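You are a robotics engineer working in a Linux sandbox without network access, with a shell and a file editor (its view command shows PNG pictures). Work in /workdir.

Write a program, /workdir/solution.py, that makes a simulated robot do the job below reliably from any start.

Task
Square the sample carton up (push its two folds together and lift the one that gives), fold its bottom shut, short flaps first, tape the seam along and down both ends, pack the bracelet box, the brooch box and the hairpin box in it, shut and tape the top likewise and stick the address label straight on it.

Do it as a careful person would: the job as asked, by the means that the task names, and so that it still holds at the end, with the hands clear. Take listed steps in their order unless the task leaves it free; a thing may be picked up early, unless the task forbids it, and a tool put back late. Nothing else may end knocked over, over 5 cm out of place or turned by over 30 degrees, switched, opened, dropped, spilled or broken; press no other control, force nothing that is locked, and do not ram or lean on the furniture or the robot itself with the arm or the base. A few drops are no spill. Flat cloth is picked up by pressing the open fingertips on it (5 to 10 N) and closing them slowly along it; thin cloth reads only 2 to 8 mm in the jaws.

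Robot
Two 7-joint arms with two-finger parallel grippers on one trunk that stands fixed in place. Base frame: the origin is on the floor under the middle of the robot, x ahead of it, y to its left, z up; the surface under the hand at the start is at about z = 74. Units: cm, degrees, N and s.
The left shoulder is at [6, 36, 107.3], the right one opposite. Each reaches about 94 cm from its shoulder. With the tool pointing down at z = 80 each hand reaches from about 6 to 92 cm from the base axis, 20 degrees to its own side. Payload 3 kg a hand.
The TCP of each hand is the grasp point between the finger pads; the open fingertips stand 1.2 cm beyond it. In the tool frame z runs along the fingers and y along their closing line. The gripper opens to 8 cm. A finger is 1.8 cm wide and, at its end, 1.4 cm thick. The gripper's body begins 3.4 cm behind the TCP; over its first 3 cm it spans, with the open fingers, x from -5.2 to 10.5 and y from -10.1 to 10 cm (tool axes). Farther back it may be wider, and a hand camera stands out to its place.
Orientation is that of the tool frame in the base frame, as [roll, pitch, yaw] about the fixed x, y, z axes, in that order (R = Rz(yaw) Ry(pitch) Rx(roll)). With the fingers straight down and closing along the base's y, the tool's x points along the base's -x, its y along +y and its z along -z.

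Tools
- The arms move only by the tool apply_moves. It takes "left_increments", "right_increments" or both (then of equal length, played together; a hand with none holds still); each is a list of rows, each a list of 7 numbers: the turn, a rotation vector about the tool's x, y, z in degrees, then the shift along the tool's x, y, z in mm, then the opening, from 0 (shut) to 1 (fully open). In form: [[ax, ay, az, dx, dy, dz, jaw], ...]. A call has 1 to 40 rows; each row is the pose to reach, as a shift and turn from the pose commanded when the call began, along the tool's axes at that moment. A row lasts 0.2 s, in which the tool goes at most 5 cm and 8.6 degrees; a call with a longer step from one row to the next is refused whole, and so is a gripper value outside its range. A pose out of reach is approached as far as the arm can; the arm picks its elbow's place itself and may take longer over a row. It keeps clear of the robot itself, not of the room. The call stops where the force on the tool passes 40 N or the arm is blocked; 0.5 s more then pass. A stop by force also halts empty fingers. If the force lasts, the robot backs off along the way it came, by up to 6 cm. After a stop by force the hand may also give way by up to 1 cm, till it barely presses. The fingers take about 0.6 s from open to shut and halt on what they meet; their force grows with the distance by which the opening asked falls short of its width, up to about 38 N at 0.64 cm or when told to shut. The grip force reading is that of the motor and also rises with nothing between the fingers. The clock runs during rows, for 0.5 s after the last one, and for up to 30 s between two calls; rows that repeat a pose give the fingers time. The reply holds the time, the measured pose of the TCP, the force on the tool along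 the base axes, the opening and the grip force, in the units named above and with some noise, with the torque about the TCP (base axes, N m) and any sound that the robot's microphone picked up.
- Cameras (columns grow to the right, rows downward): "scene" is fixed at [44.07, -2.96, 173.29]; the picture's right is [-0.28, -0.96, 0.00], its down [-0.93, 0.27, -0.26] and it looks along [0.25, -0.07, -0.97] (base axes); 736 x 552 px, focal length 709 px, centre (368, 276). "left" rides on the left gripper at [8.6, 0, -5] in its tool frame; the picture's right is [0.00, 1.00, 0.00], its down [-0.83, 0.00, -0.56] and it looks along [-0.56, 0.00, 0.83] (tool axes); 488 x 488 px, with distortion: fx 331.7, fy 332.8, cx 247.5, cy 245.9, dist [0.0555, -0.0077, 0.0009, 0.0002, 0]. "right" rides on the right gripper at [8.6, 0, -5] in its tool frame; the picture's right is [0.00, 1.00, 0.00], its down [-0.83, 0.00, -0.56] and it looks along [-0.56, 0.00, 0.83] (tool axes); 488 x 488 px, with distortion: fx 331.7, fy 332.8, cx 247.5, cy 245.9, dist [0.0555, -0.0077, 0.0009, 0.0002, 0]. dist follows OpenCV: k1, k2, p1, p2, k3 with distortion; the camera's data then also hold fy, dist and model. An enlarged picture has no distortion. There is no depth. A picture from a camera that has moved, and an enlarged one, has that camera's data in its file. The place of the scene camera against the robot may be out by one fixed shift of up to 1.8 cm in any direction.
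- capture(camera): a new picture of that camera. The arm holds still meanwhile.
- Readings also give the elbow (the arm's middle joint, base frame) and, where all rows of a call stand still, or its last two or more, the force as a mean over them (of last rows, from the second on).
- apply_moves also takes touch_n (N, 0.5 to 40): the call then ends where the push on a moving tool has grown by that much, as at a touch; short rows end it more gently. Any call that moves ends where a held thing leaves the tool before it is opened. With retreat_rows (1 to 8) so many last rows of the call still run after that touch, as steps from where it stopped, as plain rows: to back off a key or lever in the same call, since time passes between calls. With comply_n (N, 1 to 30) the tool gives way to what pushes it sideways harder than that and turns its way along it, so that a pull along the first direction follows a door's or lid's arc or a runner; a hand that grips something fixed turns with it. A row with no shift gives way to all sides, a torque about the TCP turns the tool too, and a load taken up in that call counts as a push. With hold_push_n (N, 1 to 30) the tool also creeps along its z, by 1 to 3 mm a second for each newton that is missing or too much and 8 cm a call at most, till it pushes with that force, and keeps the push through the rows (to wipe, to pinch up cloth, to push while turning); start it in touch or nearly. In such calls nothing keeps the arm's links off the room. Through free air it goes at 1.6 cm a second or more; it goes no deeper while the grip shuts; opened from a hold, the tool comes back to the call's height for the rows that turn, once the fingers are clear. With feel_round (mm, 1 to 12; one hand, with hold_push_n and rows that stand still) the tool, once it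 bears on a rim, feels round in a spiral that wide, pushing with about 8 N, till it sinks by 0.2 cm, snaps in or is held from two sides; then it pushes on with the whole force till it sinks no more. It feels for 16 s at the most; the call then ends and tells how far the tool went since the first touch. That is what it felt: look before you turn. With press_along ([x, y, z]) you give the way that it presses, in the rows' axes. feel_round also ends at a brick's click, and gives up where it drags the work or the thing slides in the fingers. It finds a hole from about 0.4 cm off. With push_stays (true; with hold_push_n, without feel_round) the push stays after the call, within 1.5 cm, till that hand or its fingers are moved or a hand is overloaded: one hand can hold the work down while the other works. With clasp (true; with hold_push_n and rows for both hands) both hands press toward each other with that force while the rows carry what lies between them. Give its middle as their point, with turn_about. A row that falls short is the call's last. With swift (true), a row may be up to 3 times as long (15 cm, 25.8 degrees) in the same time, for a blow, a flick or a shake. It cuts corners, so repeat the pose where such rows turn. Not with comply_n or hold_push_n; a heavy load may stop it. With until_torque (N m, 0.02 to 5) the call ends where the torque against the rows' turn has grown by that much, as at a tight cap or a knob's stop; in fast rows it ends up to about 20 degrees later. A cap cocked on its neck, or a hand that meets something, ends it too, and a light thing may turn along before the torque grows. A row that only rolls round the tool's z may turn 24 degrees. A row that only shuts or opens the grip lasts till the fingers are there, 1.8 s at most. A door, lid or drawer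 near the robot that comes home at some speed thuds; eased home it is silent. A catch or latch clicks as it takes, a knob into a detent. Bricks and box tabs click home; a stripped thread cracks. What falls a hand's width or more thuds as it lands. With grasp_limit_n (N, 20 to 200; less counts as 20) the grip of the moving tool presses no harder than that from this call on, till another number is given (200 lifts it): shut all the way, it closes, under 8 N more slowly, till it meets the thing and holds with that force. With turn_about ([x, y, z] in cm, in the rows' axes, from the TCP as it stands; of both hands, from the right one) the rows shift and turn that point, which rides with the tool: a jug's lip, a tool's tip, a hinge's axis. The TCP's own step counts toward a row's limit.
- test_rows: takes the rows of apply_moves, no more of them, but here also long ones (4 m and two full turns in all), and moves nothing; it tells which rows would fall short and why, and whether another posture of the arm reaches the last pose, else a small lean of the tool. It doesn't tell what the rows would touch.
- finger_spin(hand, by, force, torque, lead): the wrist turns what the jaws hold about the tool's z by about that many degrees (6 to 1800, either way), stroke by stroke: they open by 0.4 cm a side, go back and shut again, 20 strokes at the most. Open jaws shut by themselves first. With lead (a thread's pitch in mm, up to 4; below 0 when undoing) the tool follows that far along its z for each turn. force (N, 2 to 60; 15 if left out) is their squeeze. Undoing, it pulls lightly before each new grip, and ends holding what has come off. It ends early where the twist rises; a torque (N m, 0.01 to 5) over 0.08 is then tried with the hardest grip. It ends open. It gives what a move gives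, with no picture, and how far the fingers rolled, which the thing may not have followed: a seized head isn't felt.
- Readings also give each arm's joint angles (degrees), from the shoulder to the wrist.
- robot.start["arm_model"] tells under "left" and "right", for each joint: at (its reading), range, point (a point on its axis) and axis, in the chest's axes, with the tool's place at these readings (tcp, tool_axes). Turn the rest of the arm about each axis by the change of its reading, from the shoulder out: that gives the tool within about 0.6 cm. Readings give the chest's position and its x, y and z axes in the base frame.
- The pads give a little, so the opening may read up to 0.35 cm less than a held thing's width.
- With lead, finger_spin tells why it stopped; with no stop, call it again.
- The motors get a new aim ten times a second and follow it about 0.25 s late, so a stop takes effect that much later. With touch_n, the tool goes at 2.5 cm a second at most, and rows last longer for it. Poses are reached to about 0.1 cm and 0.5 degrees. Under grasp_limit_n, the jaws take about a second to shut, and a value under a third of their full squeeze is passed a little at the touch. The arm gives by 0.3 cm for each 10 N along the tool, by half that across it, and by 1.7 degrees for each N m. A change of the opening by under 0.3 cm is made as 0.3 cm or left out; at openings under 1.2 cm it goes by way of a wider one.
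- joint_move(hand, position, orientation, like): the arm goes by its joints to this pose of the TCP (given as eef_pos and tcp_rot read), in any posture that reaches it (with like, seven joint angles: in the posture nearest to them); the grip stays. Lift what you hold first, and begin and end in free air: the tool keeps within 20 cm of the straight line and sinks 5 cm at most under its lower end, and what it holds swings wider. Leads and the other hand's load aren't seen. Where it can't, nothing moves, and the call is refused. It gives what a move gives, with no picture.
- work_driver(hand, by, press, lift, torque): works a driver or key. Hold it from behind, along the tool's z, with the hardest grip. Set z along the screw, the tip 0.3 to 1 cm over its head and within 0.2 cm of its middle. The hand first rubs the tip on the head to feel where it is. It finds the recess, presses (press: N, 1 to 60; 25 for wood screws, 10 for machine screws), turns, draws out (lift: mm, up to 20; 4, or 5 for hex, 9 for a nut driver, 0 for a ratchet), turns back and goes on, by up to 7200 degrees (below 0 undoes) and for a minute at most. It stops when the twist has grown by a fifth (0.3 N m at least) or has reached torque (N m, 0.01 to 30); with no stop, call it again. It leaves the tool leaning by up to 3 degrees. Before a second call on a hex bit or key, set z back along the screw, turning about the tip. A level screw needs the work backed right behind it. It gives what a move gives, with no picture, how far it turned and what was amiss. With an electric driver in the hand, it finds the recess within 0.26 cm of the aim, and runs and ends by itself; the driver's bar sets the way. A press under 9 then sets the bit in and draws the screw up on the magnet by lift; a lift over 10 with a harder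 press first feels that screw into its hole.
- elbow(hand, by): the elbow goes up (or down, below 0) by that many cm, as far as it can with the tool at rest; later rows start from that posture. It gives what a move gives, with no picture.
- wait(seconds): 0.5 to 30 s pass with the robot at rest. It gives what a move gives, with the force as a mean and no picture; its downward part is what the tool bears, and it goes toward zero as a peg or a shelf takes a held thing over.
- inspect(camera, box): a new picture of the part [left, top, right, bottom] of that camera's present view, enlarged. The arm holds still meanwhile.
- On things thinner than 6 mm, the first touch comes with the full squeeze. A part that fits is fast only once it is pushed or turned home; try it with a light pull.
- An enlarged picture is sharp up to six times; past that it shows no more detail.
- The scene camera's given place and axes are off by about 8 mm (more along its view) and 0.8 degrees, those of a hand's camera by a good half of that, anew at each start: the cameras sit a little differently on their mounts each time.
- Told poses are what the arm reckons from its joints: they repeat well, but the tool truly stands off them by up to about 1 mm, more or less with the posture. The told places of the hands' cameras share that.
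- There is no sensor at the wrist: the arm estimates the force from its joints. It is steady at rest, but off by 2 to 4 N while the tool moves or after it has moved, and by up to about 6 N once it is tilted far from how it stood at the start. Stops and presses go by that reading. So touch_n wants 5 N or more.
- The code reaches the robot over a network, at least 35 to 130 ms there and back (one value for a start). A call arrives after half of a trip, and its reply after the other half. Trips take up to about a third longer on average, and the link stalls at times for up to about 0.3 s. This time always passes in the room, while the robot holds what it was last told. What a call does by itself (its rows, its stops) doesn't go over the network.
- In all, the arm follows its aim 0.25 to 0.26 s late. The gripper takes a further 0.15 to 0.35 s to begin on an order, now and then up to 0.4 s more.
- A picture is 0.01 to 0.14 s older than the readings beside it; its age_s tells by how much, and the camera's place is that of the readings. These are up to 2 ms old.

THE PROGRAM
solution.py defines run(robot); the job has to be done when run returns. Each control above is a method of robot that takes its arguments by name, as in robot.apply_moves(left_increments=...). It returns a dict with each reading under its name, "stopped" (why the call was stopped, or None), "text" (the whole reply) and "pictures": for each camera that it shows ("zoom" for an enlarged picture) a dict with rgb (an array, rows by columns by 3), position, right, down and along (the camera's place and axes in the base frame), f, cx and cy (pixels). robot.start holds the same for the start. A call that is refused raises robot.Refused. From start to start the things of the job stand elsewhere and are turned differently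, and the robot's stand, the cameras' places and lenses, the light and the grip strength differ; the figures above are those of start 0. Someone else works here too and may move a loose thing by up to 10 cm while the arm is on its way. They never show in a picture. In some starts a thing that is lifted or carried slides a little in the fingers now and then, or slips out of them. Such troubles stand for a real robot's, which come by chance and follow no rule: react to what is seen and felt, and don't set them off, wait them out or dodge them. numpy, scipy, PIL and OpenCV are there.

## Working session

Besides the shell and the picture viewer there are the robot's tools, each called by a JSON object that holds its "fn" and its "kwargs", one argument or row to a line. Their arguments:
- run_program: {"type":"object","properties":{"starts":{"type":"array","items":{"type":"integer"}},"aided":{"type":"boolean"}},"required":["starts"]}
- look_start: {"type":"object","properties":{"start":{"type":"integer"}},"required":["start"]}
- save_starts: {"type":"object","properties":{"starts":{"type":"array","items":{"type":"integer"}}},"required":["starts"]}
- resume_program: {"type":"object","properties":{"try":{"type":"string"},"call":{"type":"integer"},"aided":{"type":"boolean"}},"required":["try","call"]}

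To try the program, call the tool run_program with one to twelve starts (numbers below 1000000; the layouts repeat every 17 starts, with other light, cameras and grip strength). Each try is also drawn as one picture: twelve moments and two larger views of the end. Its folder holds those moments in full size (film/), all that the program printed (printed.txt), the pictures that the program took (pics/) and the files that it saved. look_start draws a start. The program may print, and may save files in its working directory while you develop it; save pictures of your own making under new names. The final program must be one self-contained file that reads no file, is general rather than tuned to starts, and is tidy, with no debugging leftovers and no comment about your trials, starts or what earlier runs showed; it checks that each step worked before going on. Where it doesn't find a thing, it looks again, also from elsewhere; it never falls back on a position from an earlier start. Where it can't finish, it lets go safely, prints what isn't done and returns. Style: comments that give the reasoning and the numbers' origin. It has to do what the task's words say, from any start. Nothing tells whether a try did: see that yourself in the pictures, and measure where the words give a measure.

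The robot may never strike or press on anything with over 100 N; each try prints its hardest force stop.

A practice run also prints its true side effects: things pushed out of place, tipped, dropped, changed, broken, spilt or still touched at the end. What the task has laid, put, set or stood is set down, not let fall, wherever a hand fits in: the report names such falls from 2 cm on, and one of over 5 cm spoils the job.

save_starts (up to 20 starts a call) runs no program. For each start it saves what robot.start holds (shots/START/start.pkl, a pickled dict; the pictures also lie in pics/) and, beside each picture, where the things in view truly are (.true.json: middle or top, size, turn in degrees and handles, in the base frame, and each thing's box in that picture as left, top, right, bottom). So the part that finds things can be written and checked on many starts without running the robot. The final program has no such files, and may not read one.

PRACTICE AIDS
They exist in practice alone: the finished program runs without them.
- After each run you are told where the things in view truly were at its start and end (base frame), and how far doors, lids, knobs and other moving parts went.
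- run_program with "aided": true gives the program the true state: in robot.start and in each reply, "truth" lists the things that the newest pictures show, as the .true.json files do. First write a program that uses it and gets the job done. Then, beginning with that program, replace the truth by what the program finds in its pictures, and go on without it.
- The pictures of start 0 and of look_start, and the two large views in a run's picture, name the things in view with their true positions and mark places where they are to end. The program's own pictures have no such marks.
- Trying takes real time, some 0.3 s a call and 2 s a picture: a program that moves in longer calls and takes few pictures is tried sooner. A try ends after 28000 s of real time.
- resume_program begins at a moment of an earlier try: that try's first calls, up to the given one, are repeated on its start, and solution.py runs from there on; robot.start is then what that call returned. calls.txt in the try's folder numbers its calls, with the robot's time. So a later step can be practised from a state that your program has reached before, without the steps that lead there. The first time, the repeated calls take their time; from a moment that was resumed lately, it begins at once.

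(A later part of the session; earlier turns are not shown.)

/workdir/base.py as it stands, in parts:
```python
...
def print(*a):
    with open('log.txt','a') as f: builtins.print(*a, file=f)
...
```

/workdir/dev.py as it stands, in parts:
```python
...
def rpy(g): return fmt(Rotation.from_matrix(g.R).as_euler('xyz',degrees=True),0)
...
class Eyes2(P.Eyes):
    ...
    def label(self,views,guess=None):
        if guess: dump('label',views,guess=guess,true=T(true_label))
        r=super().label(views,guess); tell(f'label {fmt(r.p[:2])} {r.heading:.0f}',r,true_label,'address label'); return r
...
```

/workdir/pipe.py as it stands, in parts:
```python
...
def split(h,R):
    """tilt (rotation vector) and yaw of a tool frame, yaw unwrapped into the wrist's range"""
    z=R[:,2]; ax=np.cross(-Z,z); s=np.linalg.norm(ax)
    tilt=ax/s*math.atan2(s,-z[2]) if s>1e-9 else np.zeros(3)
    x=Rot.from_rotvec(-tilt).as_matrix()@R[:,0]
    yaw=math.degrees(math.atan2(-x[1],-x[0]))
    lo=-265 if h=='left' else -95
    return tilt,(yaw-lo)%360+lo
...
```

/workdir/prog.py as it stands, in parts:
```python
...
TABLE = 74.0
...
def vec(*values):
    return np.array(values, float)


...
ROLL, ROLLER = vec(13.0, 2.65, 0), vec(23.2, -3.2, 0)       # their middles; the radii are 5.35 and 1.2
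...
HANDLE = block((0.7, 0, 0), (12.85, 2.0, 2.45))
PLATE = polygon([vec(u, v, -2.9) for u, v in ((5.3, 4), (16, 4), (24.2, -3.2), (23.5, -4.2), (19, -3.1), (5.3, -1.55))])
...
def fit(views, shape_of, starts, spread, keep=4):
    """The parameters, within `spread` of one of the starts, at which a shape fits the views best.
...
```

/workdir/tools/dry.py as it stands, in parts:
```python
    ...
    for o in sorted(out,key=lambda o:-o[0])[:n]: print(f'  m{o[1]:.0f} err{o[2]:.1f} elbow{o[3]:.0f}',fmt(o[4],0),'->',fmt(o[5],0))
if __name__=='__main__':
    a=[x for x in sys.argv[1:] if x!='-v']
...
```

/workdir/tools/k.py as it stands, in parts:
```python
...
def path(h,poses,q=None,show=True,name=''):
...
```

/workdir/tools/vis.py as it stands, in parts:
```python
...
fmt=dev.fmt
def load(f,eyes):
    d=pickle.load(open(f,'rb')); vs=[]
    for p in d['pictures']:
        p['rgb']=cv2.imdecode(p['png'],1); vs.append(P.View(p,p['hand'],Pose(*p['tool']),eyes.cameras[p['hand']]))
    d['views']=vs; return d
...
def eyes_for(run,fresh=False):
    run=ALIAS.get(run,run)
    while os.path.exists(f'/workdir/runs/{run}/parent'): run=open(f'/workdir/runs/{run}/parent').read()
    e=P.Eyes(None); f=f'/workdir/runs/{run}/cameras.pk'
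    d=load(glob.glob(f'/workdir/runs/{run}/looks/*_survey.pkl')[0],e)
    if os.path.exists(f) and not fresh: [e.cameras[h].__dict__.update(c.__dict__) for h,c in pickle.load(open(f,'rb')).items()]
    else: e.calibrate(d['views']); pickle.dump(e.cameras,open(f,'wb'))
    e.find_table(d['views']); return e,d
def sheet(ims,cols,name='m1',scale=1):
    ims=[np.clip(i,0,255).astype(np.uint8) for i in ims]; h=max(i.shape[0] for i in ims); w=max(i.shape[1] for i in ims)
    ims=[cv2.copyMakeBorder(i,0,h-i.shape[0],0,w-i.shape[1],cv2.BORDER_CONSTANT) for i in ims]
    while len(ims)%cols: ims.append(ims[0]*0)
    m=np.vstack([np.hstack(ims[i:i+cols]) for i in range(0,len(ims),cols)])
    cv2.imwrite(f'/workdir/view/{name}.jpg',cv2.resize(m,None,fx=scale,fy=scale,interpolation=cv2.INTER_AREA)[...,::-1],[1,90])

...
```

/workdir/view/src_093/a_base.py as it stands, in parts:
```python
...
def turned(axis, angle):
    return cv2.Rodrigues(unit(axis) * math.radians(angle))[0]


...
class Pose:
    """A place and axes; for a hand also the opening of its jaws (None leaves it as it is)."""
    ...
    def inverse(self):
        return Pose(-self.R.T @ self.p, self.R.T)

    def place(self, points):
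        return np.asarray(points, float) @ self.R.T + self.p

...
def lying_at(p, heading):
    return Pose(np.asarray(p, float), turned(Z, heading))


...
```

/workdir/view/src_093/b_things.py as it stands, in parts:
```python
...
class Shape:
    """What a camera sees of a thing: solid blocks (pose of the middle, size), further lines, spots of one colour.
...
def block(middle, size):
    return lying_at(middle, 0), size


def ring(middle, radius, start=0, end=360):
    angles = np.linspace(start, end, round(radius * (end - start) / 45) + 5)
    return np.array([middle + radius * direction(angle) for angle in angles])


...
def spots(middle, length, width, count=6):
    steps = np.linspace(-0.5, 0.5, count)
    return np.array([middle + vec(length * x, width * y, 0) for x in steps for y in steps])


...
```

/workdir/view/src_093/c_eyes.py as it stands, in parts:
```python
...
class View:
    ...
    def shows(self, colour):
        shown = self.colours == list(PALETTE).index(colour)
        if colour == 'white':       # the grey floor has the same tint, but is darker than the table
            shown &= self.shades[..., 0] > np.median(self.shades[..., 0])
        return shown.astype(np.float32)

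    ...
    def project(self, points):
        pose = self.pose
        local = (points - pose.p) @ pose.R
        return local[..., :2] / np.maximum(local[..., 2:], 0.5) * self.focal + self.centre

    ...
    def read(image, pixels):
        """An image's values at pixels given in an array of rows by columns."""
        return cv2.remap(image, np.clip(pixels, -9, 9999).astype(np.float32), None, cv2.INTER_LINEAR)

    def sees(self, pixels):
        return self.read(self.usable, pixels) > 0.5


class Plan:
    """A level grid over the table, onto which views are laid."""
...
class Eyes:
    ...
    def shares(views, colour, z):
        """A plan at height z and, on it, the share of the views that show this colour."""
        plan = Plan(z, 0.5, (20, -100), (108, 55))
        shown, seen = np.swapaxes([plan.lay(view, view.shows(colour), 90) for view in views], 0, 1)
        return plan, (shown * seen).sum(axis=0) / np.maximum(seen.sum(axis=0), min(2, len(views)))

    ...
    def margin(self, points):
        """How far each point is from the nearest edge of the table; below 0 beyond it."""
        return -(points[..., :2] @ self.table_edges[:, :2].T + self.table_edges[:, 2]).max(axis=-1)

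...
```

```bash
cd /workdir && head -3 runs/093_start108/calls.txt; for x in 108:162 108:263 108:507 108:647 110:205 113:326 117:160; do r=${x%:*}; c=${x#*:}; echo "== $x"; for i in $(seq $((c-7)) $c); do t=$(grep -E "^ *$i[ :]" runs/093_start$r/calls.txt | head -1 | cut -c1-30); l=$(grep "^#$i " runs/093_start$r/log.txt | cut -c1-60); echo "$t | $l"; done; done 2>&1 | cut -c1-110
```

```text
1 1.5 s apply_moves
2 2.4 s apply_moves
3 4.7 s joint_move
== 108:162
155 378.5 s apply_moves | #155 a R[74.8 -70.6 87.8] F[-1 -2 2] w4.8 
156 378.6 s capture | 
157 380.0 s apply_moves | #157 a R[74.9 -70.6 81.3] F[-1 -1 3] w4.8 
158 382.0 s apply_moves | #158 a R[74.8 -70.7 77.9] F[-1 -0 2] w4.8 
159 383.4 s apply_moves | #159 a R[74.8 -70.7 77.0] F[-3 -1 7] w4.8 
160 385.6 s apply_moves | #160 a R[74.8 -70.7 77.0] F[-0 -0 7] w2.2/37 
161 386.8 s apply_moves | #161 a R[74.8 -70.6 81.2] F[-0 0 -3] w2.2/37 
162 389.1 s apply_moves | #162 a R[66.7 -69.4 85.5] F[-1 -2 1] w0.0/29 in row 6 (right
== 108:263
256 624.2 s apply_moves | #256 a R[42.7 3.2 103.5] F[-1 -1 -2] w2.2/37 
257 625.4 s apply_moves | #257 a L[61.1 -7.6 99.9] F[0 -1 -1] w4.8 
258 627.2 s elbow | #258 e R[42.8 3.3 103.5] F[-1 0 -2] w2.2/37 q[-40 81 99 152 
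259 632.1 s apply_moves | #259 a R[66.5 -33.1 112.8] F[0 0 -4] w2.2/37 
260 637.1 s apply_moves | #260 a R[58.0 -52.0 92.0] F[-1 0 -3] w2.2/37 
261 638.3 s elbow | #261 e R[58.0 -52.0 92.0] F[-1 -1 -3] w2.2/37 q[-95 80 92 12
262 642.1 s apply_moves | #262 a R[57.0 -68.0 89.9] F[1 -0 -3] w2.2/38 
263 645.0 s apply_moves | #263 a R[74.8 -70.6 81.6] F[-2 -0 1] w0.2 in row 11 (right h
== 108:507
500 1202.9 s apply_moves | #500 a R[40.1 7.4 90.8] F[-6 8 -1] w2.3/37  heard: rip, rip,
501 1204.7 s apply_moves | #501 a R[40.1 7.3 89.3] F[-7 7 -1] w2.3/37  heard: rip
502 1210.3 s apply_moves | #502 a R[44.5 0.5 96.5] F[-7 6 1] w2.3/37  heard: snap
503 1213.1 s apply_moves | #503 a R[43.2 2.9 96.2] F[-1 -1 -2] w2.2/37 
504 1214.4 s apply_moves | #504 a L[61.6 -8.1 92.5] F[-0 -1 -0] w4.8 
505 1215.7 s elbow | #505 e R[43.2 2.9 96.2] F[-0 -0 -3] w2.2/38 q[-39 79 87 152 
506 1221.2 s apply_moves | #506 a R[67.0 -33.5 105.5] F[-2 0 -3] w2.2/37 
507 1224.0 s apply_moves | #507 a R[62.6 -44.8 96.6] F[-2 -0 1] w0.0/26 in row 12 (righ
== 108:647
640 1517.2 s apply_moves | #640 a R[58.3 -51.6 76.9] F[-3 0 6] w4.8 
641 1519.4 s apply_moves | #641 a R[58.3 -51.6 76.8] F[-2 1 5] w2.2/37 
642 1520.6 s apply_moves | #642 a R[58.3 -51.6 81.2] F[-1 -1 -4] w2.2/37 
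643 1521.7 s elbow | #643 e R[58.4 -51.6 81.3] F[-2 -2 -4] w2.2/37 q[-98 76 73 13
644 1523.5 s apply_moves | #644 a R[57.0 -51.6 89.9] F[-1 -1 -4] w2.2/36 
645 1524.6 s elbow | #645 e R[57.0 -51.6 89.9] F[-1 -2 -5] w2.2/37 q[-94 81 91 12
646 1528.5 s apply_moves | #646 a R[58.0 -51.9 91.9] F[-1 -1 -5] w2.2/37 
647 1532.9 s apply_moves | #647 a R[68.9 -35.8 97.6] F[-1 -1 2] w0.0/26 in row 16 (righ
== 110:205
198 469.6 s apply_moves | #198 a R[40.9 7.7 98.2] F[-3 4 -1] w2.3/36  heard: rip, rip,
199 471.3 s apply_moves | #199 a R[40.9 7.7 96.8] F[-4 6 0] w2.3/36 
200 476.9 s apply_moves | #200 a R[45.3 0.8 103.9] F[-3 5 3] w2.3/36  heard: snap
201 478.8 s apply_moves | #201 a R[43.8 3.2 103.7] F[0 -1 -1] w2.2/36 
202 480.0 s apply_moves | #202 a L[62.0 -8.1 100.0] F[0 0 -2] w4.8 
203 481.7 s elbow | #203 e R[43.8 3.2 103.7] F[2 -1 -0] w2.2/36 q[-40 85 98 151 
204 486.5 s apply_moves | #204 a R[67.1 -33.6 113.0] F[-0 -1 0] w2.2/36 
205 490.2 s apply_moves | #205 a R[61.8 -46.3 95.9] F[-2 0 2] w0.0/28 in row 16 (right
== 113:326
319 755.5 s capture | 
320 756.9 s apply_moves | #320 a R[73.8 -60.0 81.3] F[-1 1 2] w4.8 
321 758.9 s apply_moves | #321 a R[73.8 -59.9 77.8] F[-0 -1 4] w4.8 
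322 760.3 s apply_moves | #322 a R[73.8 -60.0 77.0] F[-2 0 6] w4.8 
323 762.7 s apply_moves | #323 a R[73.8 -60.0 77.0] F[-1 -0 7] w2.2/31 
324 763.9 s apply_moves | #324 a R[73.8 -60.0 81.2] F[-1 1 -4] w2.2/31 
325 765.2 s elbow | #325 e R[73.8 -60.0 81.2] F[-1 -1 -4] w2.2/31 q[-75 76 65 98
326 768.2 s apply_moves | #326 a R[58.8 -60.0 89.1] F[-1 0 1] w0.0/21 in row 10 (right
== 117:160
153 370.7 s apply_moves | #153 a R[67.2 -57.1 77.0] F[-1 -0 5] w2.2/38 
154 371.9 s apply_moves | #154 a R[67.3 -57.1 81.2] F[-1 1 -5] w2.2/38 
155 373.7 s apply_moves | #155 a R[57.0 -57.1 89.8] F[0 -1 -4] w2.2/38 
156 375.2 s elbow | #156 e R[57.0 -57.1 89.9] F[-1 0 -4] w2.2/38 q[-97 80 90 120
157 380.0 s apply_moves | #157 a R[57.9 -51.9 92.0] F[-1 -1 -6] w2.2/38 
158 381.1 s elbow | #158 e R[58.0 -52.0 91.9] F[-2 -1 -5] w2.2/38 q[-96 81 92 12
159 385.1 s apply_moves | #159 a R[68.4 -33.7 97.6] F[-0 -1 -5] w2.2/38 
160 387.5 s apply_moves | #160 a R[65.2 -28.9 110.2] F[-0 0 -2] w0.0/30 in row 8 (righ
```

```bash
cd /workdir
cat tools/vis.py; cat tools/t_looks.py | head -60; ls runs/*/looks/*_stock.pkl | wc -l; nproc
```

```text
import sys,os,pickle,glob,time; sys.path.insert(0,'/workdir')
import dev
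from prog import *
import prog as P
from builtins import print
fmt=dev.fmt
def load(f,eyes):
    d=pickle.load(open(f,'rb')); vs=[]
    for p in d['pictures']:
        p['rgb']=cv2.imdecode(p['png'],1); vs.append(P.View(p,p['hand'],Pose(*p['tool']),eyes.cameras[p['hand']]))
    d['views']=vs; return d
ALIAS={'069_start4':'067_start4','070_start4':'067_start4','073_start4':'067_start4'}
def eyes_for(run,fresh=False):
    run=ALIAS.get(run,run)
    while os.path.exists(f'/workdir/runs/{run}/parent'): run=open(f'/workdir/runs/{run}/parent').read()
    e=P.Eyes(None); f=f'/workdir/runs/{run}/cameras.pk'
    d=load(glob.glob(f'/workdir/runs/{run}/looks/*_survey.pkl')[0],e)
    if os.path.exists(f) and not fresh: [e.cameras[h].__dict__.update(c.__dict__) for h,c in pickle.load(open(f,'rb')).items()]
    else: e.calibrate(d['views']); pickle.dump(e.cameras,open(f,'wb'))
    e.find_table(d['views']); return e,d
def sheet(ims,cols,name='m1',scale=1):
    ims=[np.clip(i,0,255).astype(np.uint8) for i in ims]; h=max(i.shape[0] for i in ims); w=max(i.shape[1] for i in ims)
    ims=[cv2.copyMakeBorder(i,0,h-i.shape[0],0,w-i.shape[1],cv2.BORDER_CONSTANT) for i in ims]
    while len(ims)%cols: ims.append(ims[0]*0)
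    m=np.vstack([np.hstack(ims[i:i+cols]) for i in range(0,len(ims),cols)])
    cv2.imwrite(f'/workdir/view/{name}.jpg',cv2.resize(m,None,fx=scale,fy=scale,interpolation=cv2.INTER_AREA)[...,::-1],[1,90])

def draw(v,shape,colour=(0,255,255),im=None,s=2):
    im=cv2.resize(np.clip(v.rgb*1.2,0,255).astype(np.uint8),None,fx=s,fy=s,interpolation=cv2.INTER_CUBIC) if im is None else im
    a,b=shape.strokes(); ok=~shape.hides((a+b)/2,v.pose.p)
    for p in v.project((a+b)[ok]/2): cv2.circle(im,tuple(np.round(((p+.5)*s-.5)*8).astype(int).clip(-99999,99999).tolist()),10,colour,-1,cv2.LINE_AA,3)
    return im
import sys; sys.path.insert(0,'/workdir/tools')
from vis import *
# t_looks.py kinds jitter runs...
kinds=sys.argv[1].split(','); jit=float(sys.argv[2]); rng=np.random.default_rng(1)
def err(p,t,period=360): return f"{fmt((t.R.T@(p.p-t.p))[:2],1)} {wrap(p.heading-t.heading,period):.1f}"
for run in sys.argv[3:]:
  e,_=eyes_for(run)
  for f in sorted(glob.glob(f'runs/{run}/looks/*.pkl')):
    if f.split('_')[-1][:-4] not in kinds: continue
    d=load(f,e); vs=d['views']; g=d.get('guess'); t=d.get('true'); k=d['kind']; t0=time.time()
    off=jit*direction(rng.uniform(0,360)); dh=jit*rng.uniform(-1,1); o=''
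    try:
        if k=='carton':
            r=e.carton(vs,replace(g,c=g.c+off,heading=g.heading+dh),d['loose'])
            o=f"{t.stage[:3]} {len(vs)} "+err(lying_at(r.c,r.heading),lying_at(t.c,t.heading))+''.join(f" {n} {r.skew if n=='skew' else r.flaps[n]:.0f}/{t.skew if n=='skew' else t.flaps[n]:.0f}" for n in d['loose'])
        elif k in('box','gun','label'):
            g=lying_at(g.p+off,g.heading+dh)
            o=err(e.box(d['name'],vs,g) if k=='box' else getattr(e,k)(vs,g),t,180 if k=='box' else 360)+' '+d.get('name','')
        elif k=='heldgun':
            r=e.held_gun(vs); sl=lambda g: math.degrees(math.asin(g.R[0,2]))
            o=f"{fmt(r.p,2)} {sl(r):.1f} true {fmt(t.p,2)} {sl(t):.1f} roller err {fmt(t.place(r.inverse().place(ROLLER))-ROLLER,2)}"
    except Snag as s: o=str(s)
    print(run[:3],f[f.rindex('/')+1:-4],o,f'e{dev.D.last.edges:.2f} c{dev.D.last.colour:.2f} {time.time()-t0:.1f}s')
114
2
```

```bash
cd /workdir && cat > tools/stocks.py <<'E'
import sys; sys.path.insert(0,'/workdir/tools')
from vis import *
seen=[]; out=[]
for f in sorted(glob.glob('runs/*/looks/*_stock.pkl')):
    d=pickle.load(open(f,'rb')); t=d.get('true')
    if t is None or len(d['pictures'])<10 or 'blue tape gun' not in d['truth']: continue
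    key=np.r_[t.p,t.R.ravel()*8]
    if any(np.abs(key-k).max()<4 and r==f.split('/')[1][4:] for k,r in seen): continue
    seen.append((key,f.split('/')[1][4:])); out.append(f); print(len(out)-1,f[5:],fmt(t.p),dev.rpy(t))
open('view/stocks.txt','w').write('\n'.join(out))
E
python3 tools/stocks.py
```

```text
0 077_start39/looks/0249_stock.pkl [63.0 -25.1 91.6] [90 -14 117]
1 082_start39/looks/0287_stock.pkl [48.5 -45.2 76.9] [0 0 -56]
2 082_start39/looks/0348_stock.pkl [76.2 -44.2 77.2] [90 0 124]
3 084_start39/looks/0371_stock.pkl [76.2 -44.2 77.2] [-90 -21 124]
4 086_start39/looks/0524_stock.pkl [70.8 -23.8 76.9] [0 0 -161]
5 087_start39/looks/0557_stock.pkl [73.3 -30.7 76.1] [177 -3 -79]
6 087_start39/looks/0589_stock.pkl [67.0 -41.5 76.9] [180 0 -77]
7 088_start39/looks/0650_stock.pkl [70.9 -37.4 76.1] [176 -3 -84]
8 092_start39/looks/0649_stock.pkl [55.8 -66.7 76.9] [0 0 20]
9 092_start39/looks/0693_stock.pkl [64.4 -60.8 76.1] [177 -3 142]
10 092_start39/looks/0765_stock.pkl [52.7 -51.8 76.9] [0 0 -8]
11 092_start39/looks/0809_stock.pkl [70.0 -10.4 76.9] [0 0 -140]
12 092_start39/looks/0873_stock.pkl [69.7 -37.5 76.9] [0 0 -138]
13 092_start39/looks/0950_stock.pkl [34.5 15.2 75.8] [90 -7 -55]
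14 092_start39/looks/0982_stock.pkl [34.5 20.5 75.8] [90 -7 -48]
15 093_start108/looks/0191_stock.pkl [63.7 -76.2 76.9] [0 0 6]
16 093_start108/looks/0292_stock.pkl [69.2 -72.3 76.9] [0 0 -6]
17 093_start108/looks/0536_stock.pkl [67.0 -25.4 76.9] [0 0 -149]
18 093_start108/looks/0568_stock.pkl [62.3 -36.8 76.9] [0 0 -136]
19 093_start108/looks/0600_stock.pkl [59.9 -50.3 76.9] [0 0 -136]
20 093_start108/looks/0676_stock.pkl [82.5 -30.9 78.3] [-90 -16 -170]
21 093_start108/looks/0708_stock.pkl [76.6 -39.1 77.2] [-90 -21 -176]
22 093_start108/looks/0740_stock.pkl [68.0 -58.3 76.1] [177 -3 145]
23 093_start108/looks/0780_stock.pkl [52.1 -51.4 90.8] [-90 48 -119]
24 093_start110/looks/0234_stock.pkl [75.2 -28.0 77.2] [-90 -21 -107]
25 093_start110/looks/0362_stock.pkl [79.4 -24.7 77.2] [-90 -21 -120]
26 093_start110/looks/0458_stock.pkl [80.3 -31.7 77.2] [-90 -21 -119]
27 093_start110/looks/0812_stock.pkl [83.2 -19.6 77.2] [-90 -21 -110]
28 093_start110/looks/1071_stock.pkl [86.4 -15.3 77.2] [-90 -21 -114]
29 093_start110/looks/1295_stock.pkl [84.2 -9.7 76.9] [0 0 -146]
30 093_start110/looks/1327_stock.pkl [77.0 -21.2 76.9] [0 0 -143]
31 093_start110/looks/1391_stock.pkl [74.0 -34.3 76.9] [0 0 -140]
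32 093_start110/looks/1423_stock.pkl [67.1 -46.4 76.9] [0 0 -140]
33 093_start110/looks/1575_stock.pkl [53.5 -49.9 76.9] [0 0 -20]
34 093_start113/looks/0355_stock.pkl [51.7 -66.0 76.9] [0 0 0]
35 093_start117/looks/0187_stock.pkl [83.4 -59.3 77.2] [-90 -21 112]
36 093_start117/looks/0220_stock.pkl [67.0 -57.8 76.1] [177 -3 85]
37 093_start117/looks/0261_stock.pkl [52.3 -51.6 90.8] [-90 48 -120]
```

```bash
cd /workdir && cat > tools/t_carve.py <<'E'
import sys; sys.path.insert(0,'/workdir/tools')
from vis import *
fs=open('view/stocks.txt').read().split(); cache={}
for i in [int(a) for a in sys.argv[1:]] or range(len(fs)):
    f=fs[i]; run=f.split('/')[1]
    if run not in cache: cache[run]=eyes_for(run)[0]
    e=cache[run]; d=load(f,e); vs=d['views']; t=d['true']; t0=time.time()
    L=[e.shares(vs,'blue',z) for z in np.arange(75,104,1.0)]
    pts=np.array([p.points for p,_ in L]); sh=np.array([s for _,s in L])*(e.margin(pts)>-4)
    o=''
    for th in (0.55,):
        parts,n=ndimage.label(sh>th); sizes=np.bincount(parts.ravel())[1:]
        for j in np.argsort(-sizes)[:3]:
            q=pts[parts==j+1]; c=q.mean(0); w,V=np.linalg.eigh(np.cov(q.T)) if len(q)>3 else (np.zeros(3),np.eye(3))
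            o+=f' | {sizes[j]} {fmt(t.inverse().place(c))} sd{fmt(np.sqrt(abs(w)))} a{math.degrees(math.acos(abs(V[:,2]@t.R[:,0]))):.0f}'
    print(i,dev.rpy(t),o,f'{time.time()-t0:.1f}s')
E
python3 tools/t_carve.py 0 1 3 5 9 11 13 15 17 20 22 23 24 28 29 35 37
```

```text
0 [90 -14 117]  | 728 [-2.1 -0.9 0.2] sd[0.8 1.8 3.2] a44 | 209 [47.9 -2.2 45.2] sd[0.7 1.0 2.3] a87 | 126 [16.3 -5.6 42.5] sd[0.2 1.3 4.5] a57 2.0s
1 [0 0 -56]  | 1272 [12.9 2.7 2.1] sd[1.5 1.7 2.8] a74 | 591 [1.0 -0.0 0.6] sd[0.6 1.7 3.8] a13 | 65 [11.9 0.4 10.8] sd[0.3 0.8 1.9] a82 1.7s
3 [-90 -21 124]  | 1402 [1.8 -0.5 0.2] sd[1.0 2.7 3.5] a16 | 497 [13.1 3.1 2.0] sd[0.6 1.5 3.2] a77 | 119 [8.2 -7.6 7.2] sd[0.4 1.0 1.9] a86 1.8s
5 [177 -3 -79]  | 292 [-0.6 0.2 -0.9] sd[0.5 1.1 3.4] a17 | 179 [12.9 5.1 -2.4] sd[0.6 1.0 2.1] a43 | 7 [-55.9 -23.7 -28.0] sd[0.0 0.3 0.6] a87 1.8s
9 [177 -3 142]  | 490 [-0.2 -0.2 -1.4] sd[0.6 1.8 3.1] a14 | 214 [47.8 89.0 -18.4] sd[0.7 1.0 2.3] a68 | 166 [12.9 5.2 -2.1] sd[0.4 1.1 2.2] a85 1.7s
11 [0 0 -140]  | 1418 [-0.6 -2.5 2.6] sd[0.8 2.6 4.6] a67 | 400 [14.1 4.2 3.4] sd[0.9 1.2 2.3] a67 | 12 [-37.1 -20.9 26.1] sd[0.0 0.4 0.7] a55 1.8s
13 [90 -7 -55]  | 1124 [0.7 3.0 -2.0] sd[0.8 2.6 3.8] a63 | 242 [13.2 3.5 -1.7] sd[0.3 1.2 3.3] a84 | 214 [12.2 24.1 -51.5] sd[0.8 0.9 2.3] a88 1.8s
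15 [0 0 6]  | 1526 [0.7 2.5 4.3] sd[0.8 3.2 6.7] a90 | 990 [12.0 4.0 4.1] sd[1.2 1.6 3.3] a68 | 8 [32.7 100.1 24.1] sd[0.0 0.3 0.6] a6 1.5s
17 [0 0 -149]  | 873 [12.9 2.4 2.1] sd[1.2 1.4 2.9] a69 | 625 [-0.2 -0.1 0.2] sd[0.7 1.6 3.6] a9 | 115 [11.5 10.7 11.6] sd[0.4 1.0 1.8] a79 1.6s
20 [-90 -16 -170]  | 1156 [1.1 0.0 -0.4] sd[0.8 2.4 3.9] a25 | 642 [13.3 2.8 2.3] sd[0.7 1.7 3.0] a72 | 252 [12.2 -6.1 5.4] sd[0.6 1.2 3.0] a42 1.5s
22 [177 -3 145]  | 559 [-0.2 -0.0 -1.6] sd[0.6 1.9 3.0] a10 | 97 [12.8 4.9 -2.5] sd[0.4 1.1 1.5] a30 | 8 [35.5 80.8 -19.4] sd[0.0 0.3 0.6] a35 1.3s
23 [-90 48 -119]  | 1267 [1.5 0.9 -0.8] sd[1.0 2.2 4.3] a19 | 55 [13.2 5.5 1.7] sd[0.3 0.6 1.6] a35 | 13 [-58.1 52.3 3.3] sd[0.0 0.2 1.1] a56 1.6s
24 [-90 -21 -107]  | 765 [2.6 -1.4 -0.1] sd[1.1 1.3 5.0] a16 | 2 [14.2 2.4 2.5] sd[0.0 0.0 0.0] a69 | 2 [11.1 -3.0 -1.3] sd[0.0 0.0 0.0] a69 1.5s
28 [-90 -21 -114]  | 372 [0.8 -0.9 -0.6] sd[0.5 1.3 3.5] a25 | 7 [2.0 -5.5 -6.1] sd[0.0 0.2 0.8] a25 | 7 [1.3 -6.8 -7.1] sd[0.0 0.2 0.9] a30 1.6s
29 [0 0 -146]  | 504 [4.9 -0.7 1.1] sd[0.8 1.5 3.4] a74 | 416 [13.1 2.8 2.3] sd[0.9 1.2 2.0] a43 | 18 [-4.5 0.2 1.0] sd[0.3 0.5 0.8] a11 1.3s
35 [-90 -21 112]  | 1635 [2.2 -1.3 0.4] sd[1.0 3.1 3.5] a36 | 323 [13.2 3.4 2.0] sd[0.5 1.6 2.7] a84 | 6 [84.8 9.2 -38.8] sd[0.0 0.3 0.4] a70 1.8s
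37 [-90 48 -120]  | 1245 [1.4 0.9 -0.8] sd[1.0 2.1 4.3] a18 | 111 [-69.4 61.9 -18.8] sd[0.6 0.7 2.1] a78 | 42 [13.1 5.3 1.6] sd[0.3 0.6 1.7] a37 1.8s
```

```bash
cd /workdir && cat > tools/t_carve.py <<'E'
import sys; sys.path.insert(0,'/workdir/tools')
from vis import *
def handle(e,views):
    """middle and direction of the blue bar"""
    def evidence(points):
        total=0
        for view,image in zip(views,images):
            total=total+view.read(image,view.project(points))
        return total
    images=[(2*cv2.GaussianBlur(view.shows('blue'),(0,0),2)-1)*view.usable for view in views]
    points=np.vstack([Plan(z,1.5,(20,-100),(105,50)).points for z in np.arange(TABLE+1.5,TABLE+30,1.5)])
    ev=evidence(points)-9*(e.margin(points)<-4)
    seeds=points.reshape(-1,3)[np.argsort(-ev.ravel())[:300]]
    random=np.random.default_rng(0)
    bars=np.hstack([np.repeat(seeds,50,axis=0),random.normal(size=(15000,3))])
    for spread in (0.7,0.4,0.2,0.1):
        bars[:,3:]/=np.linalg.norm(bars[:,3:],axis=1,keepdims=True)
        sc=evidence(bars[:,None,:3]+np.linspace(-5.5,5.5,8)[:,None]*bars[:,None,3:]).mean(axis=1)
        best=bars[np.argsort(-sc)[:100]]
        bars=np.repeat(best,50,axis=0)+random.normal(size=(5000,6))*spread*np.repeat((1,0.2),3)
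    return best[0,:3],best[0,3:],sc.max()
if __name__=='__main__':
  fs=open('view/stocks.txt').read().split(); cache={}
  for i in [int(a) for a in sys.argv[1:]] or range(len(fs)):
    f=fs[i]; run=f.split('/')[1]
    if run not in cache: cache[run]=eyes_for(run)[0]
    e=cache[run]; d=load(f,e); vs=d['views']; t=d['true']; t0=time.time()
    c,u,s=handle(e,vs)
    print(i,dev.rpy(t),fmt(t.inverse().place(c)),f'a{math.degrees(math.acos(abs(u@t.R[:,0]))):.0f} s{s:.1f} {time.time()-t0:.1f}s')
E
python3 tools/t_carve.py | paste - - | column -t -s$'\t'
```

```text
bash: column: command not found
```

```bash
cd /workdir && python3 tools/t_carve.py | paste - -
```

```text
0 [90 -14 117] [48.0 -3.8 49.5] a83 s2.0 0.4s	1 [0 0 -56] [13.1 2.4 2.2] a85 s3.5 0.4s
2 [90 0 124] [1.2 0.3 0.2] a49 s3.0 0.4s	3 [-90 -21 124] [-1.2 0.0 0.0] a34 s3.6 0.4s
4 [0 0 -161] [0.5 0.8 0.9] a17 s2.5 0.4s	5 [177 -3 -79] [-0.6 0.2 -0.8] a19 s2.1 0.4s
6 [180 0 -77] [-0.5 0.1 -0.4] a20 s2.9 0.4s	7 [176 -3 -84] [-0.7 0.5 -0.3] a19 s2.9 0.4s
8 [0 0 20] [12.7 1.9 2.2] a89 s4.7 0.4s	9 [177 -3 142] [-0.5 -0.4 -1.2] a23 s4.4 0.4s
10 [0 0 -8] [13.6 2.4 2.1] a74 s3.5 0.4s	11 [0 0 -140] [-0.3 -0.4 0.3] a6 s3.6 0.4s
12 [0 0 -138] [0.4 -0.0 0.8] a1 s3.1 0.4s	13 [90 -7 -55] [-0.0 2.5 -1.6] a25 s2.3 0.4s
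14 [90 -7 -48] [-0.8 1.9 -0.6] a26 s3.1 0.4s	15 [0 0 6] [-0.1 0.6 -0.5] a27 s3.6 0.4s
16 [0 0 -6] [0.2 -0.0 0.6] a11 s4.0 0.4s	17 [0 0 -149] [-0.6 0.3 1.0] a19 s2.7 0.4s
18 [0 0 -136] [0.5 0.1 0.7] a0 s3.8 0.4s	19 [0 0 -136] [0.6 0.0 0.0] a2 s4.4 0.3s
20 [-90 -16 -170] [1.6 -0.2 -0.1] a12 s3.2 0.3s	21 [-90 -21 -176] [1.1 -0.1 -0.1] a6 s3.4 0.4s
22 [177 -3 145] [-0.7 0.1 -0.3] a34 s4.6 0.4s	23 [-90 48 -119] [1.7 -1.1 0.3] a11 s3.6 0.4s
24 [-90 -21 -107] [1.6 -0.0 0.2] a17 s3.6 0.4s	25 [-90 -21 -120] [0.2 -0.3 -0.1] a8 s3.4 0.4s
26 [-90 -21 -119] [0.3 -0.5 -0.2] a9 s3.4 0.3s	27 [-90 -21 -110] [0.7 -1.0 -0.4] a10 s3.6 0.4s
28 [-90 -21 -114] [0.4 -1.1 -0.5] a35 s1.7 0.4s	29 [0 0 -146] [5.3 -0.4 0.8] a79 s1.8 0.4s
30 [0 0 -143] [13.4 2.2 2.7] a64 s3.0 0.4s	31 [0 0 -140] [0.4 -0.0 1.1] a8 s3.0 0.4s
32 [0 0 -140] [13.4 2.8 2.2] a79 s3.8 0.4s	33 [0 0 -20] [13.4 2.0 3.4] a66 s3.9 0.4s
34 [0 0 0] [12.9 2.7 1.4] a88 s5.0 0.4s	35 [-90 -21 112] [0.3 0.6 -0.6] a4 s3.0 0.4s
36 [177 -3 85] [-0.1 -0.1 -0.4] a26 s4.6 0.4s	37 [-90 48 -120] [2.9 0.1 -0.3] a23 s3.7 0.3s
```

```bash
cd /workdir && cat > /tmp/m.py <<'E'
import sys; sys.path.insert(0,'/workdir/tools')
from vis import *
fs=open('view/stocks.txt').read().split(); ims=[]
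for i in map(int,sys.argv[1:]):
    f=fs[i]; e=eyes_for(f.split('/')[1])[0]; d=load(f,e); t=d['true']; c=t.place(vec(8,0,0))
    vs=[v for v in d['views'] if v.sees(v.project(c)[None,None])[0,0]][:6]
    for v in vs:
        im=np.clip(v.rgb*1.1,0,255).astype(np.uint8); m=v.shows('blue')>0; im[m]=(0,255,255)
        u,w=v.project(c).astype(int); im=cv2.copyMakeBorder(im,130,130,130,130,cv2.BORDER_CONSTANT); ims.append(im[w:w+260,u:u+260])
    ims+=[ims[0]*0]*(6-len(vs))
sheet(ims,6)
E
python3 /tmp/m.py 0 3 22 29
```

```text
(no output)
```

View /workdir/view/m1.jpg

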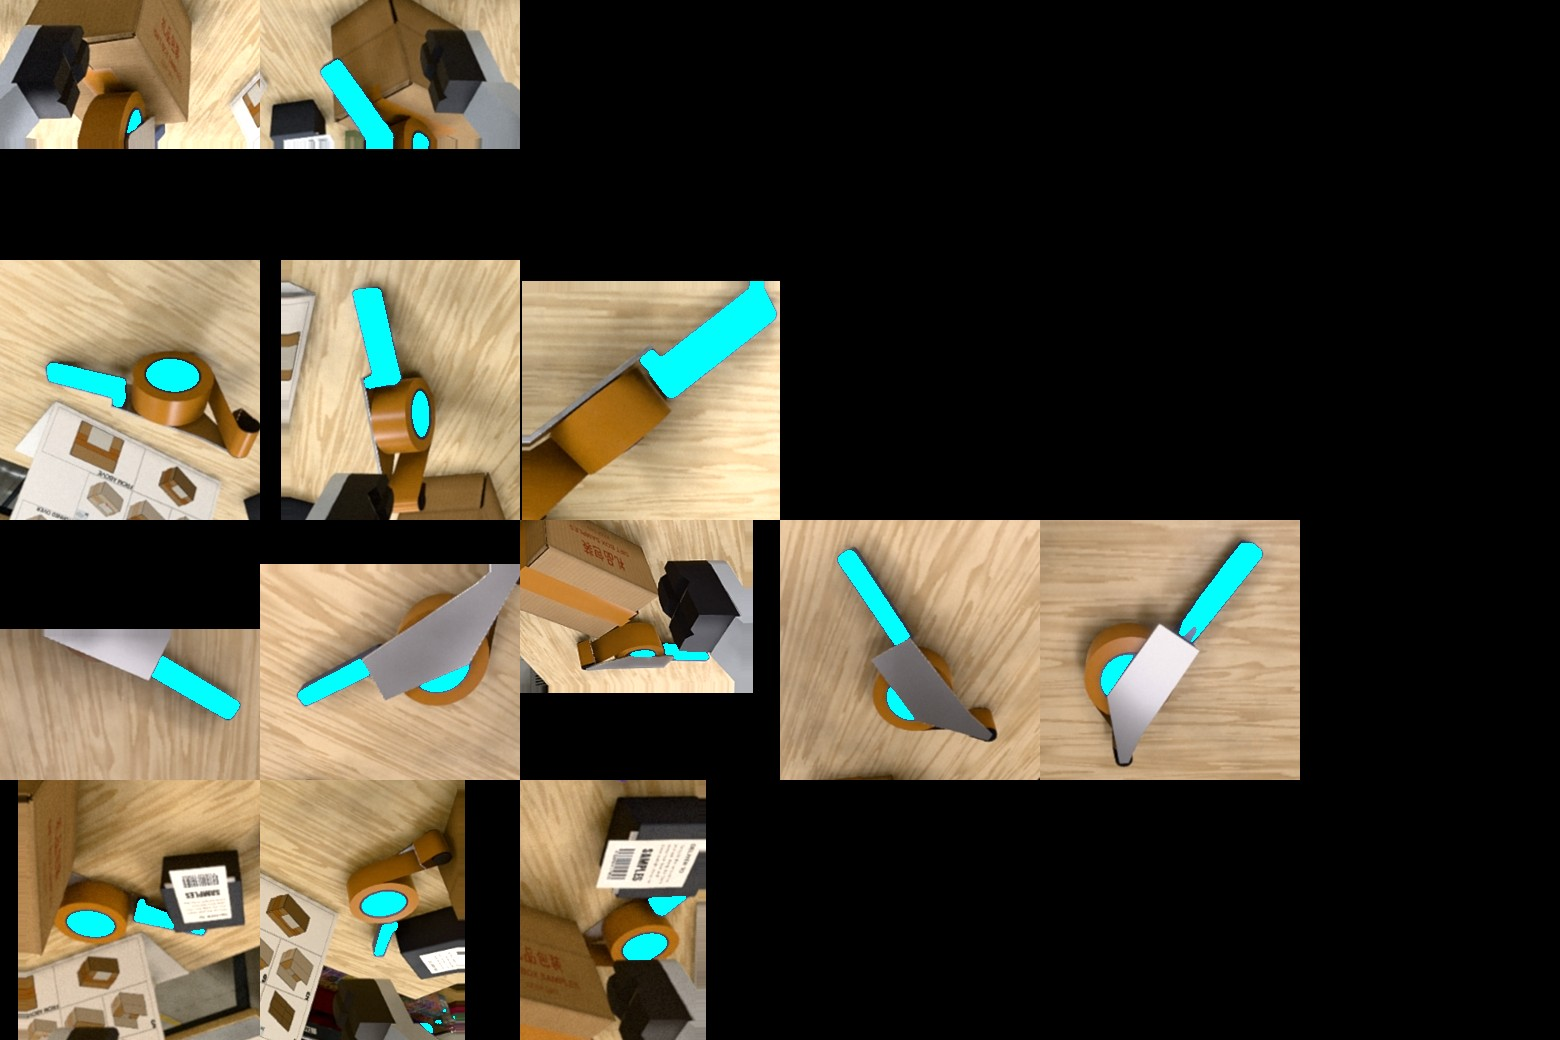

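```bash
cd /workdir && cat > tools/t_gun6.py <<'E'
import sys; sys.path.insert(0,'/workdir/tools')
from vis import *
def posed(values): return Pose(values[:3], Rotation.from_euler('xyz', values[3:], degrees=True).as_matrix())
ANY = Shape([HANDLE], [ring(ROLL + w * Z, radius) for w in (2.4, -2.4) for radius in (5.35, 3.64)] + [ring(ROLLER + (0.3, 0.1, 2.4), 1.2), PLATE], 'blue',
            np.vstack([spots(ROLL + 2.4 * Z, 4.4, 4.4, 4)] + [spots(vec(0, 0, d), 10, 1, 4) @ turned(X, a) for a, d in ((0, 1.25), (90, 1.02), (180, 1.25), (270, 1.02))]),
            [(lying_at(ROLL, angle), (7.5, 7.5, 4.8)) for angle in (0, 30, 60)] + [block((11, 1.2, -2.7), (11.4, 5.5, 0.4))])
def rough(e,views,n=3):
    blue=[2*cv2.GaussianBlur(v.shows('blue'),(0,0),2)-1 for v in views]
    body=[2*cv2.GaussianBlur(v.shows('blue')+v.shows('tape')+0.5*v.shows('white'),(0,0),2)-1 for v in views]
    def evidence(images,points): return sum(v.read(im*v.usable,v.project(points)) for v,im in zip(views,images))
    points=np.vstack([Plan(z,1.5,(20,-100),(105,50)).points for z in np.arange(TABLE+1.5,TABLE+30,1.5)])
    ev=evidence(blue,points)-9*(e.margin(points)<-4)
    seeds=points.reshape(-1,3)[np.argsort(-ev.ravel())[:400]]
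    random=np.random.default_rng(0)
    p,R=np.repeat(seeds,60,axis=0),Rotation.random(24000,random)
    handle=np.linspace(-5*X,5*X,5); rest=np.vstack([ring(ROLL,4)[:-1:4],ROLLER])
    for spread in (1.5,1,0.7,0.4,0):
        M=R.as_matrix()
        at=lambda pts: p[:,None]+pts@M.transpose(0,2,1)
        sc=evidence(blue,at(handle)).mean(axis=1)+evidence(body,at(rest)).mean(axis=1)
        sc-=9*(at(rest)[...,2].min(axis=1)<TABLE)
        best=np.argsort(-sc)[:100]
        if not spread: return Pose(p[best[0]],M[best[0]]),sc.max()
        best=np.repeat(best,50)
        p,R=p[best]+spread*random.normal(size=(5000,3)),R[best]*Rotation.from_rotvec(spread*random.normal(size=(5000,3))*(0.3,0.08,0.08))
def fine(e,views,g):
    _,pitch,heading=Rotation.from_matrix(g.R).as_euler('xyz',degrees=True)
    return fit(views,lambda values:ANY.at(posed(values)),[(*g.p,roll,pitch,heading) for roll in range(0,360,30)],(1.5,1.5,1.5,18,12,12),keep=6)
if __name__=='__main__':
  fs=open('view/stocks.txt').read().split(); cache={}
  for i in [int(a) for a in sys.argv[1:]] or range(len(fs)):
    f=fs[i]; run=f.split('/')[1]
    if run not in cache: cache[run]=eyes_for(run)[0]
    e=cache[run]; d=load(f,e); vs=d['views']; t=d['true']; t0=time.time()
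    g,s=rough(e,vs); r=fine(e,vs,g); q=posed(r.values)
    print(i,dev.rpy(t),fmt(t.inverse().place(g.p),0),f'a{math.degrees(math.acos(g.R[:,0]@t.R[:,0])):.0f} s{s:.1f} ->',fmt(t.inverse().place(q.p)),dev.rpy(q),f'e{r.edges:.2f} c{r.colour:.2f} {time.time()-t0:.0f}s')
E
python3 tools/t_gun6.py
```

```text
0 [90 -14 117] [47 -5 50] a90 s3.7 -> [47.8 -4.5 50.7] [11 24 23] e0.29 c0.52 1s
1 [0 0 -56] [-0 0 -1] a1 s4.5 -> [0.0 0.0 0.1] [0 -0 -56] e0.56 c0.39 2s
2 [90 0 124] [2 -1 0] a31 s5.5 -> [-0.0 -0.1 0.0] [-90 -21 124] e0.55 c0.44 2s
3 [-90 -21 124] [-1 0 -0] a5 s6.3 -> [-0.0 0.0 0.1] [-90 -21 124] e0.55 c0.51 2s
4 [0 0 -161] [-0 1 1] a22 s4.3 -> [-0.0 -0.0 -0.0] [-1 -0 -161] e0.52 c0.39 2s
5 [177 -3 -79] [-59 -30 -29] a120 s2.0 -> [-59.5 -34.3 -29.9] [-166 17 43] e0.42 c0.37 1s
6 [180 0 -77] [-68 -40 -23] a115 s2.2 -> [-66.3 -41.4 -25.5] [15 14 45] e0.46 c0.35 1s
7 [176 -3 -84] [-1 0 0] a5 s3.3 -> [0.1 0.2 0.1] [178 -3 -85] e0.46 c0.17 2s
8 [0 0 20] [1 0 0] a19 s7.0 -> [-0.0 0.0 -0.1] [0 -1 20] e0.60 c0.36 2s
9 [177 -3 142] [47 95 -17] a105 s3.9 -> [47.8 92.9 -17.5] [-158 18 49] e0.28 c0.45 1s
10 [0 0 -8] [-1 0 -1] a4 s4.9 -> [0.0 -0.0 0.1] [2 0 -8] e0.59 c0.39 2s
11 [0 0 -140] [-0 -0 0] a4 s4.9 -> [0.0 -0.1 -0.0] [-1 -0 -139] e0.44 c0.27 2s
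12 [0 0 -138] [-0 -0 0] a6 s5.9 -> [0.0 0.0 0.0] [-0 -0 -138] e0.59 c0.49 2s
13 [90 -7 -55] [11 23 -59] a94 s3.8 -> [10.6 23.2 -56.1] [-158 18 49] e0.31 c0.44 1s
14 [90 -7 -48] [-3 1 -0] a37 s4.3 -> [-0.6 1.0 -1.0] [-111 -23 -28] e0.15 c0.31 2s
15 [0 0 6] [-0 1 -1] a1 s6.3 -> [-0.0 0.0 0.0] [-1 -1 6] e0.69 c0.42 2s
16 [0 0 -6] [-0 -0 0] a5 s6.4 -> [-0.1 0.0 0.0] [0 -1 -6] e0.65 c0.46 1s
17 [0 0 -149] [-0 -0 -0] a4 s5.0 -> [0.1 0.0 0.1] [-1 0 -149] e0.54 c0.45 2s
18 [0 0 -136] [1 -0 1] a3 s7.2 -> [0.1 -0.1 0.1] [-0 -0 -136] e0.63 c0.48 2s
19 [0 0 -136] [0 -0 0] a7 s6.5 -> [0.1 0.0 -0.0] [0 -1 -136] e0.63 c0.39 2s
20 [-90 -16 -170] [2 -0 -1] a12 s5.6 -> [0.1 0.1 0.0] [-90 -16 -170] e0.56 c0.40 2s
21 [-90 -21 -176] [-0 0 -0] a4 s6.0 -> [0.0 0.2 0.0] [-90 -21 -176] e0.57 c0.44 2s
22 [177 -3 145] [-1 0 -0] a4 s4.8 -> [0.1 -0.0 -0.1] [179 -3 145] e0.61 c0.23 2s
23 [-90 48 -119] [0 -1 -0] a5 s6.3 -> [-0.0 -0.1 -0.0] [-89 49 -119] e0.53 c0.41 2s
24 [-90 -21 -107] [1 0 1] a19 s5.2 -> [-0.0 0.1 -0.1] [-90 -22 -106] e0.46 c0.30 2s
25 [-90 -21 -120] [0 -0 0] a6 s5.5 -> [0.1 0.2 0.1] [-90 -22 -120] e0.48 c0.22 2s
26 [-90 -21 -119] [3 -1 -0] a9 s5.6 -> [-0.0 0.1 -0.2] [-91 -21 -118] e0.46 c0.26 2s
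27 [-90 -21 -110] [1 -1 -0] a6 s5.1 -> [0.0 0.1 -0.3] [-91 -21 -109] e0.47 c0.24 2s
28 [-90 -21 -114] [20 -3 -11] a98 s3.1 -> [16.5 -2.2 -9.2] [17 45 146] e0.13 c0.02 2s
29 [0 0 -146] [15 2 2] a10 s3.4 -> [14.7 2.0 0.3] [48 5 -173] e0.12 c0.08 2s
30 [0 0 -143] [0 -0 -1] a2 s5.0 -> [-0.1 -0.1 0.0] [-0 0 -143] e0.55 c0.31 2s
31 [0 0 -140] [-0 -0 0] a4 s5.4 -> [0.1 -0.0 -0.0] [0 -0 -140] e0.59 c0.49 2s
32 [0 0 -140] [-0 0 -0] a2 s6.3 -> [0.0 0.0 0.1] [-0 -0 -140] e0.61 c0.41 2s
33 [0 0 -20] [0 0 1] a9 s7.2 -> [-0.1 0.1 0.1] [1 -0 -20] e0.64 c0.45 2s
34 [0 0 0] [-0 0 -0] a13 s6.1 -> [0.0 0.2 0.0] [0 -0 0] e0.60 c0.40 2s
35 [-90 -21 112] [1 2 -1] a24 s6.2 -> [0.1 0.3 -0.2] [-90 -22 113] e0.57 c0.52 2s
36 [177 -3 85] [0 -0 -1] a4 s4.3 -> [0.1 0.0 -0.0] [178 -3 84] e0.63 c0.27 2s
37 [-90 48 -120] [-0 -1 -0] a2 s6.4 -> [0.1 -0.0 -0.1] [-89 49 -120] e0.51 c0.40 2s
```

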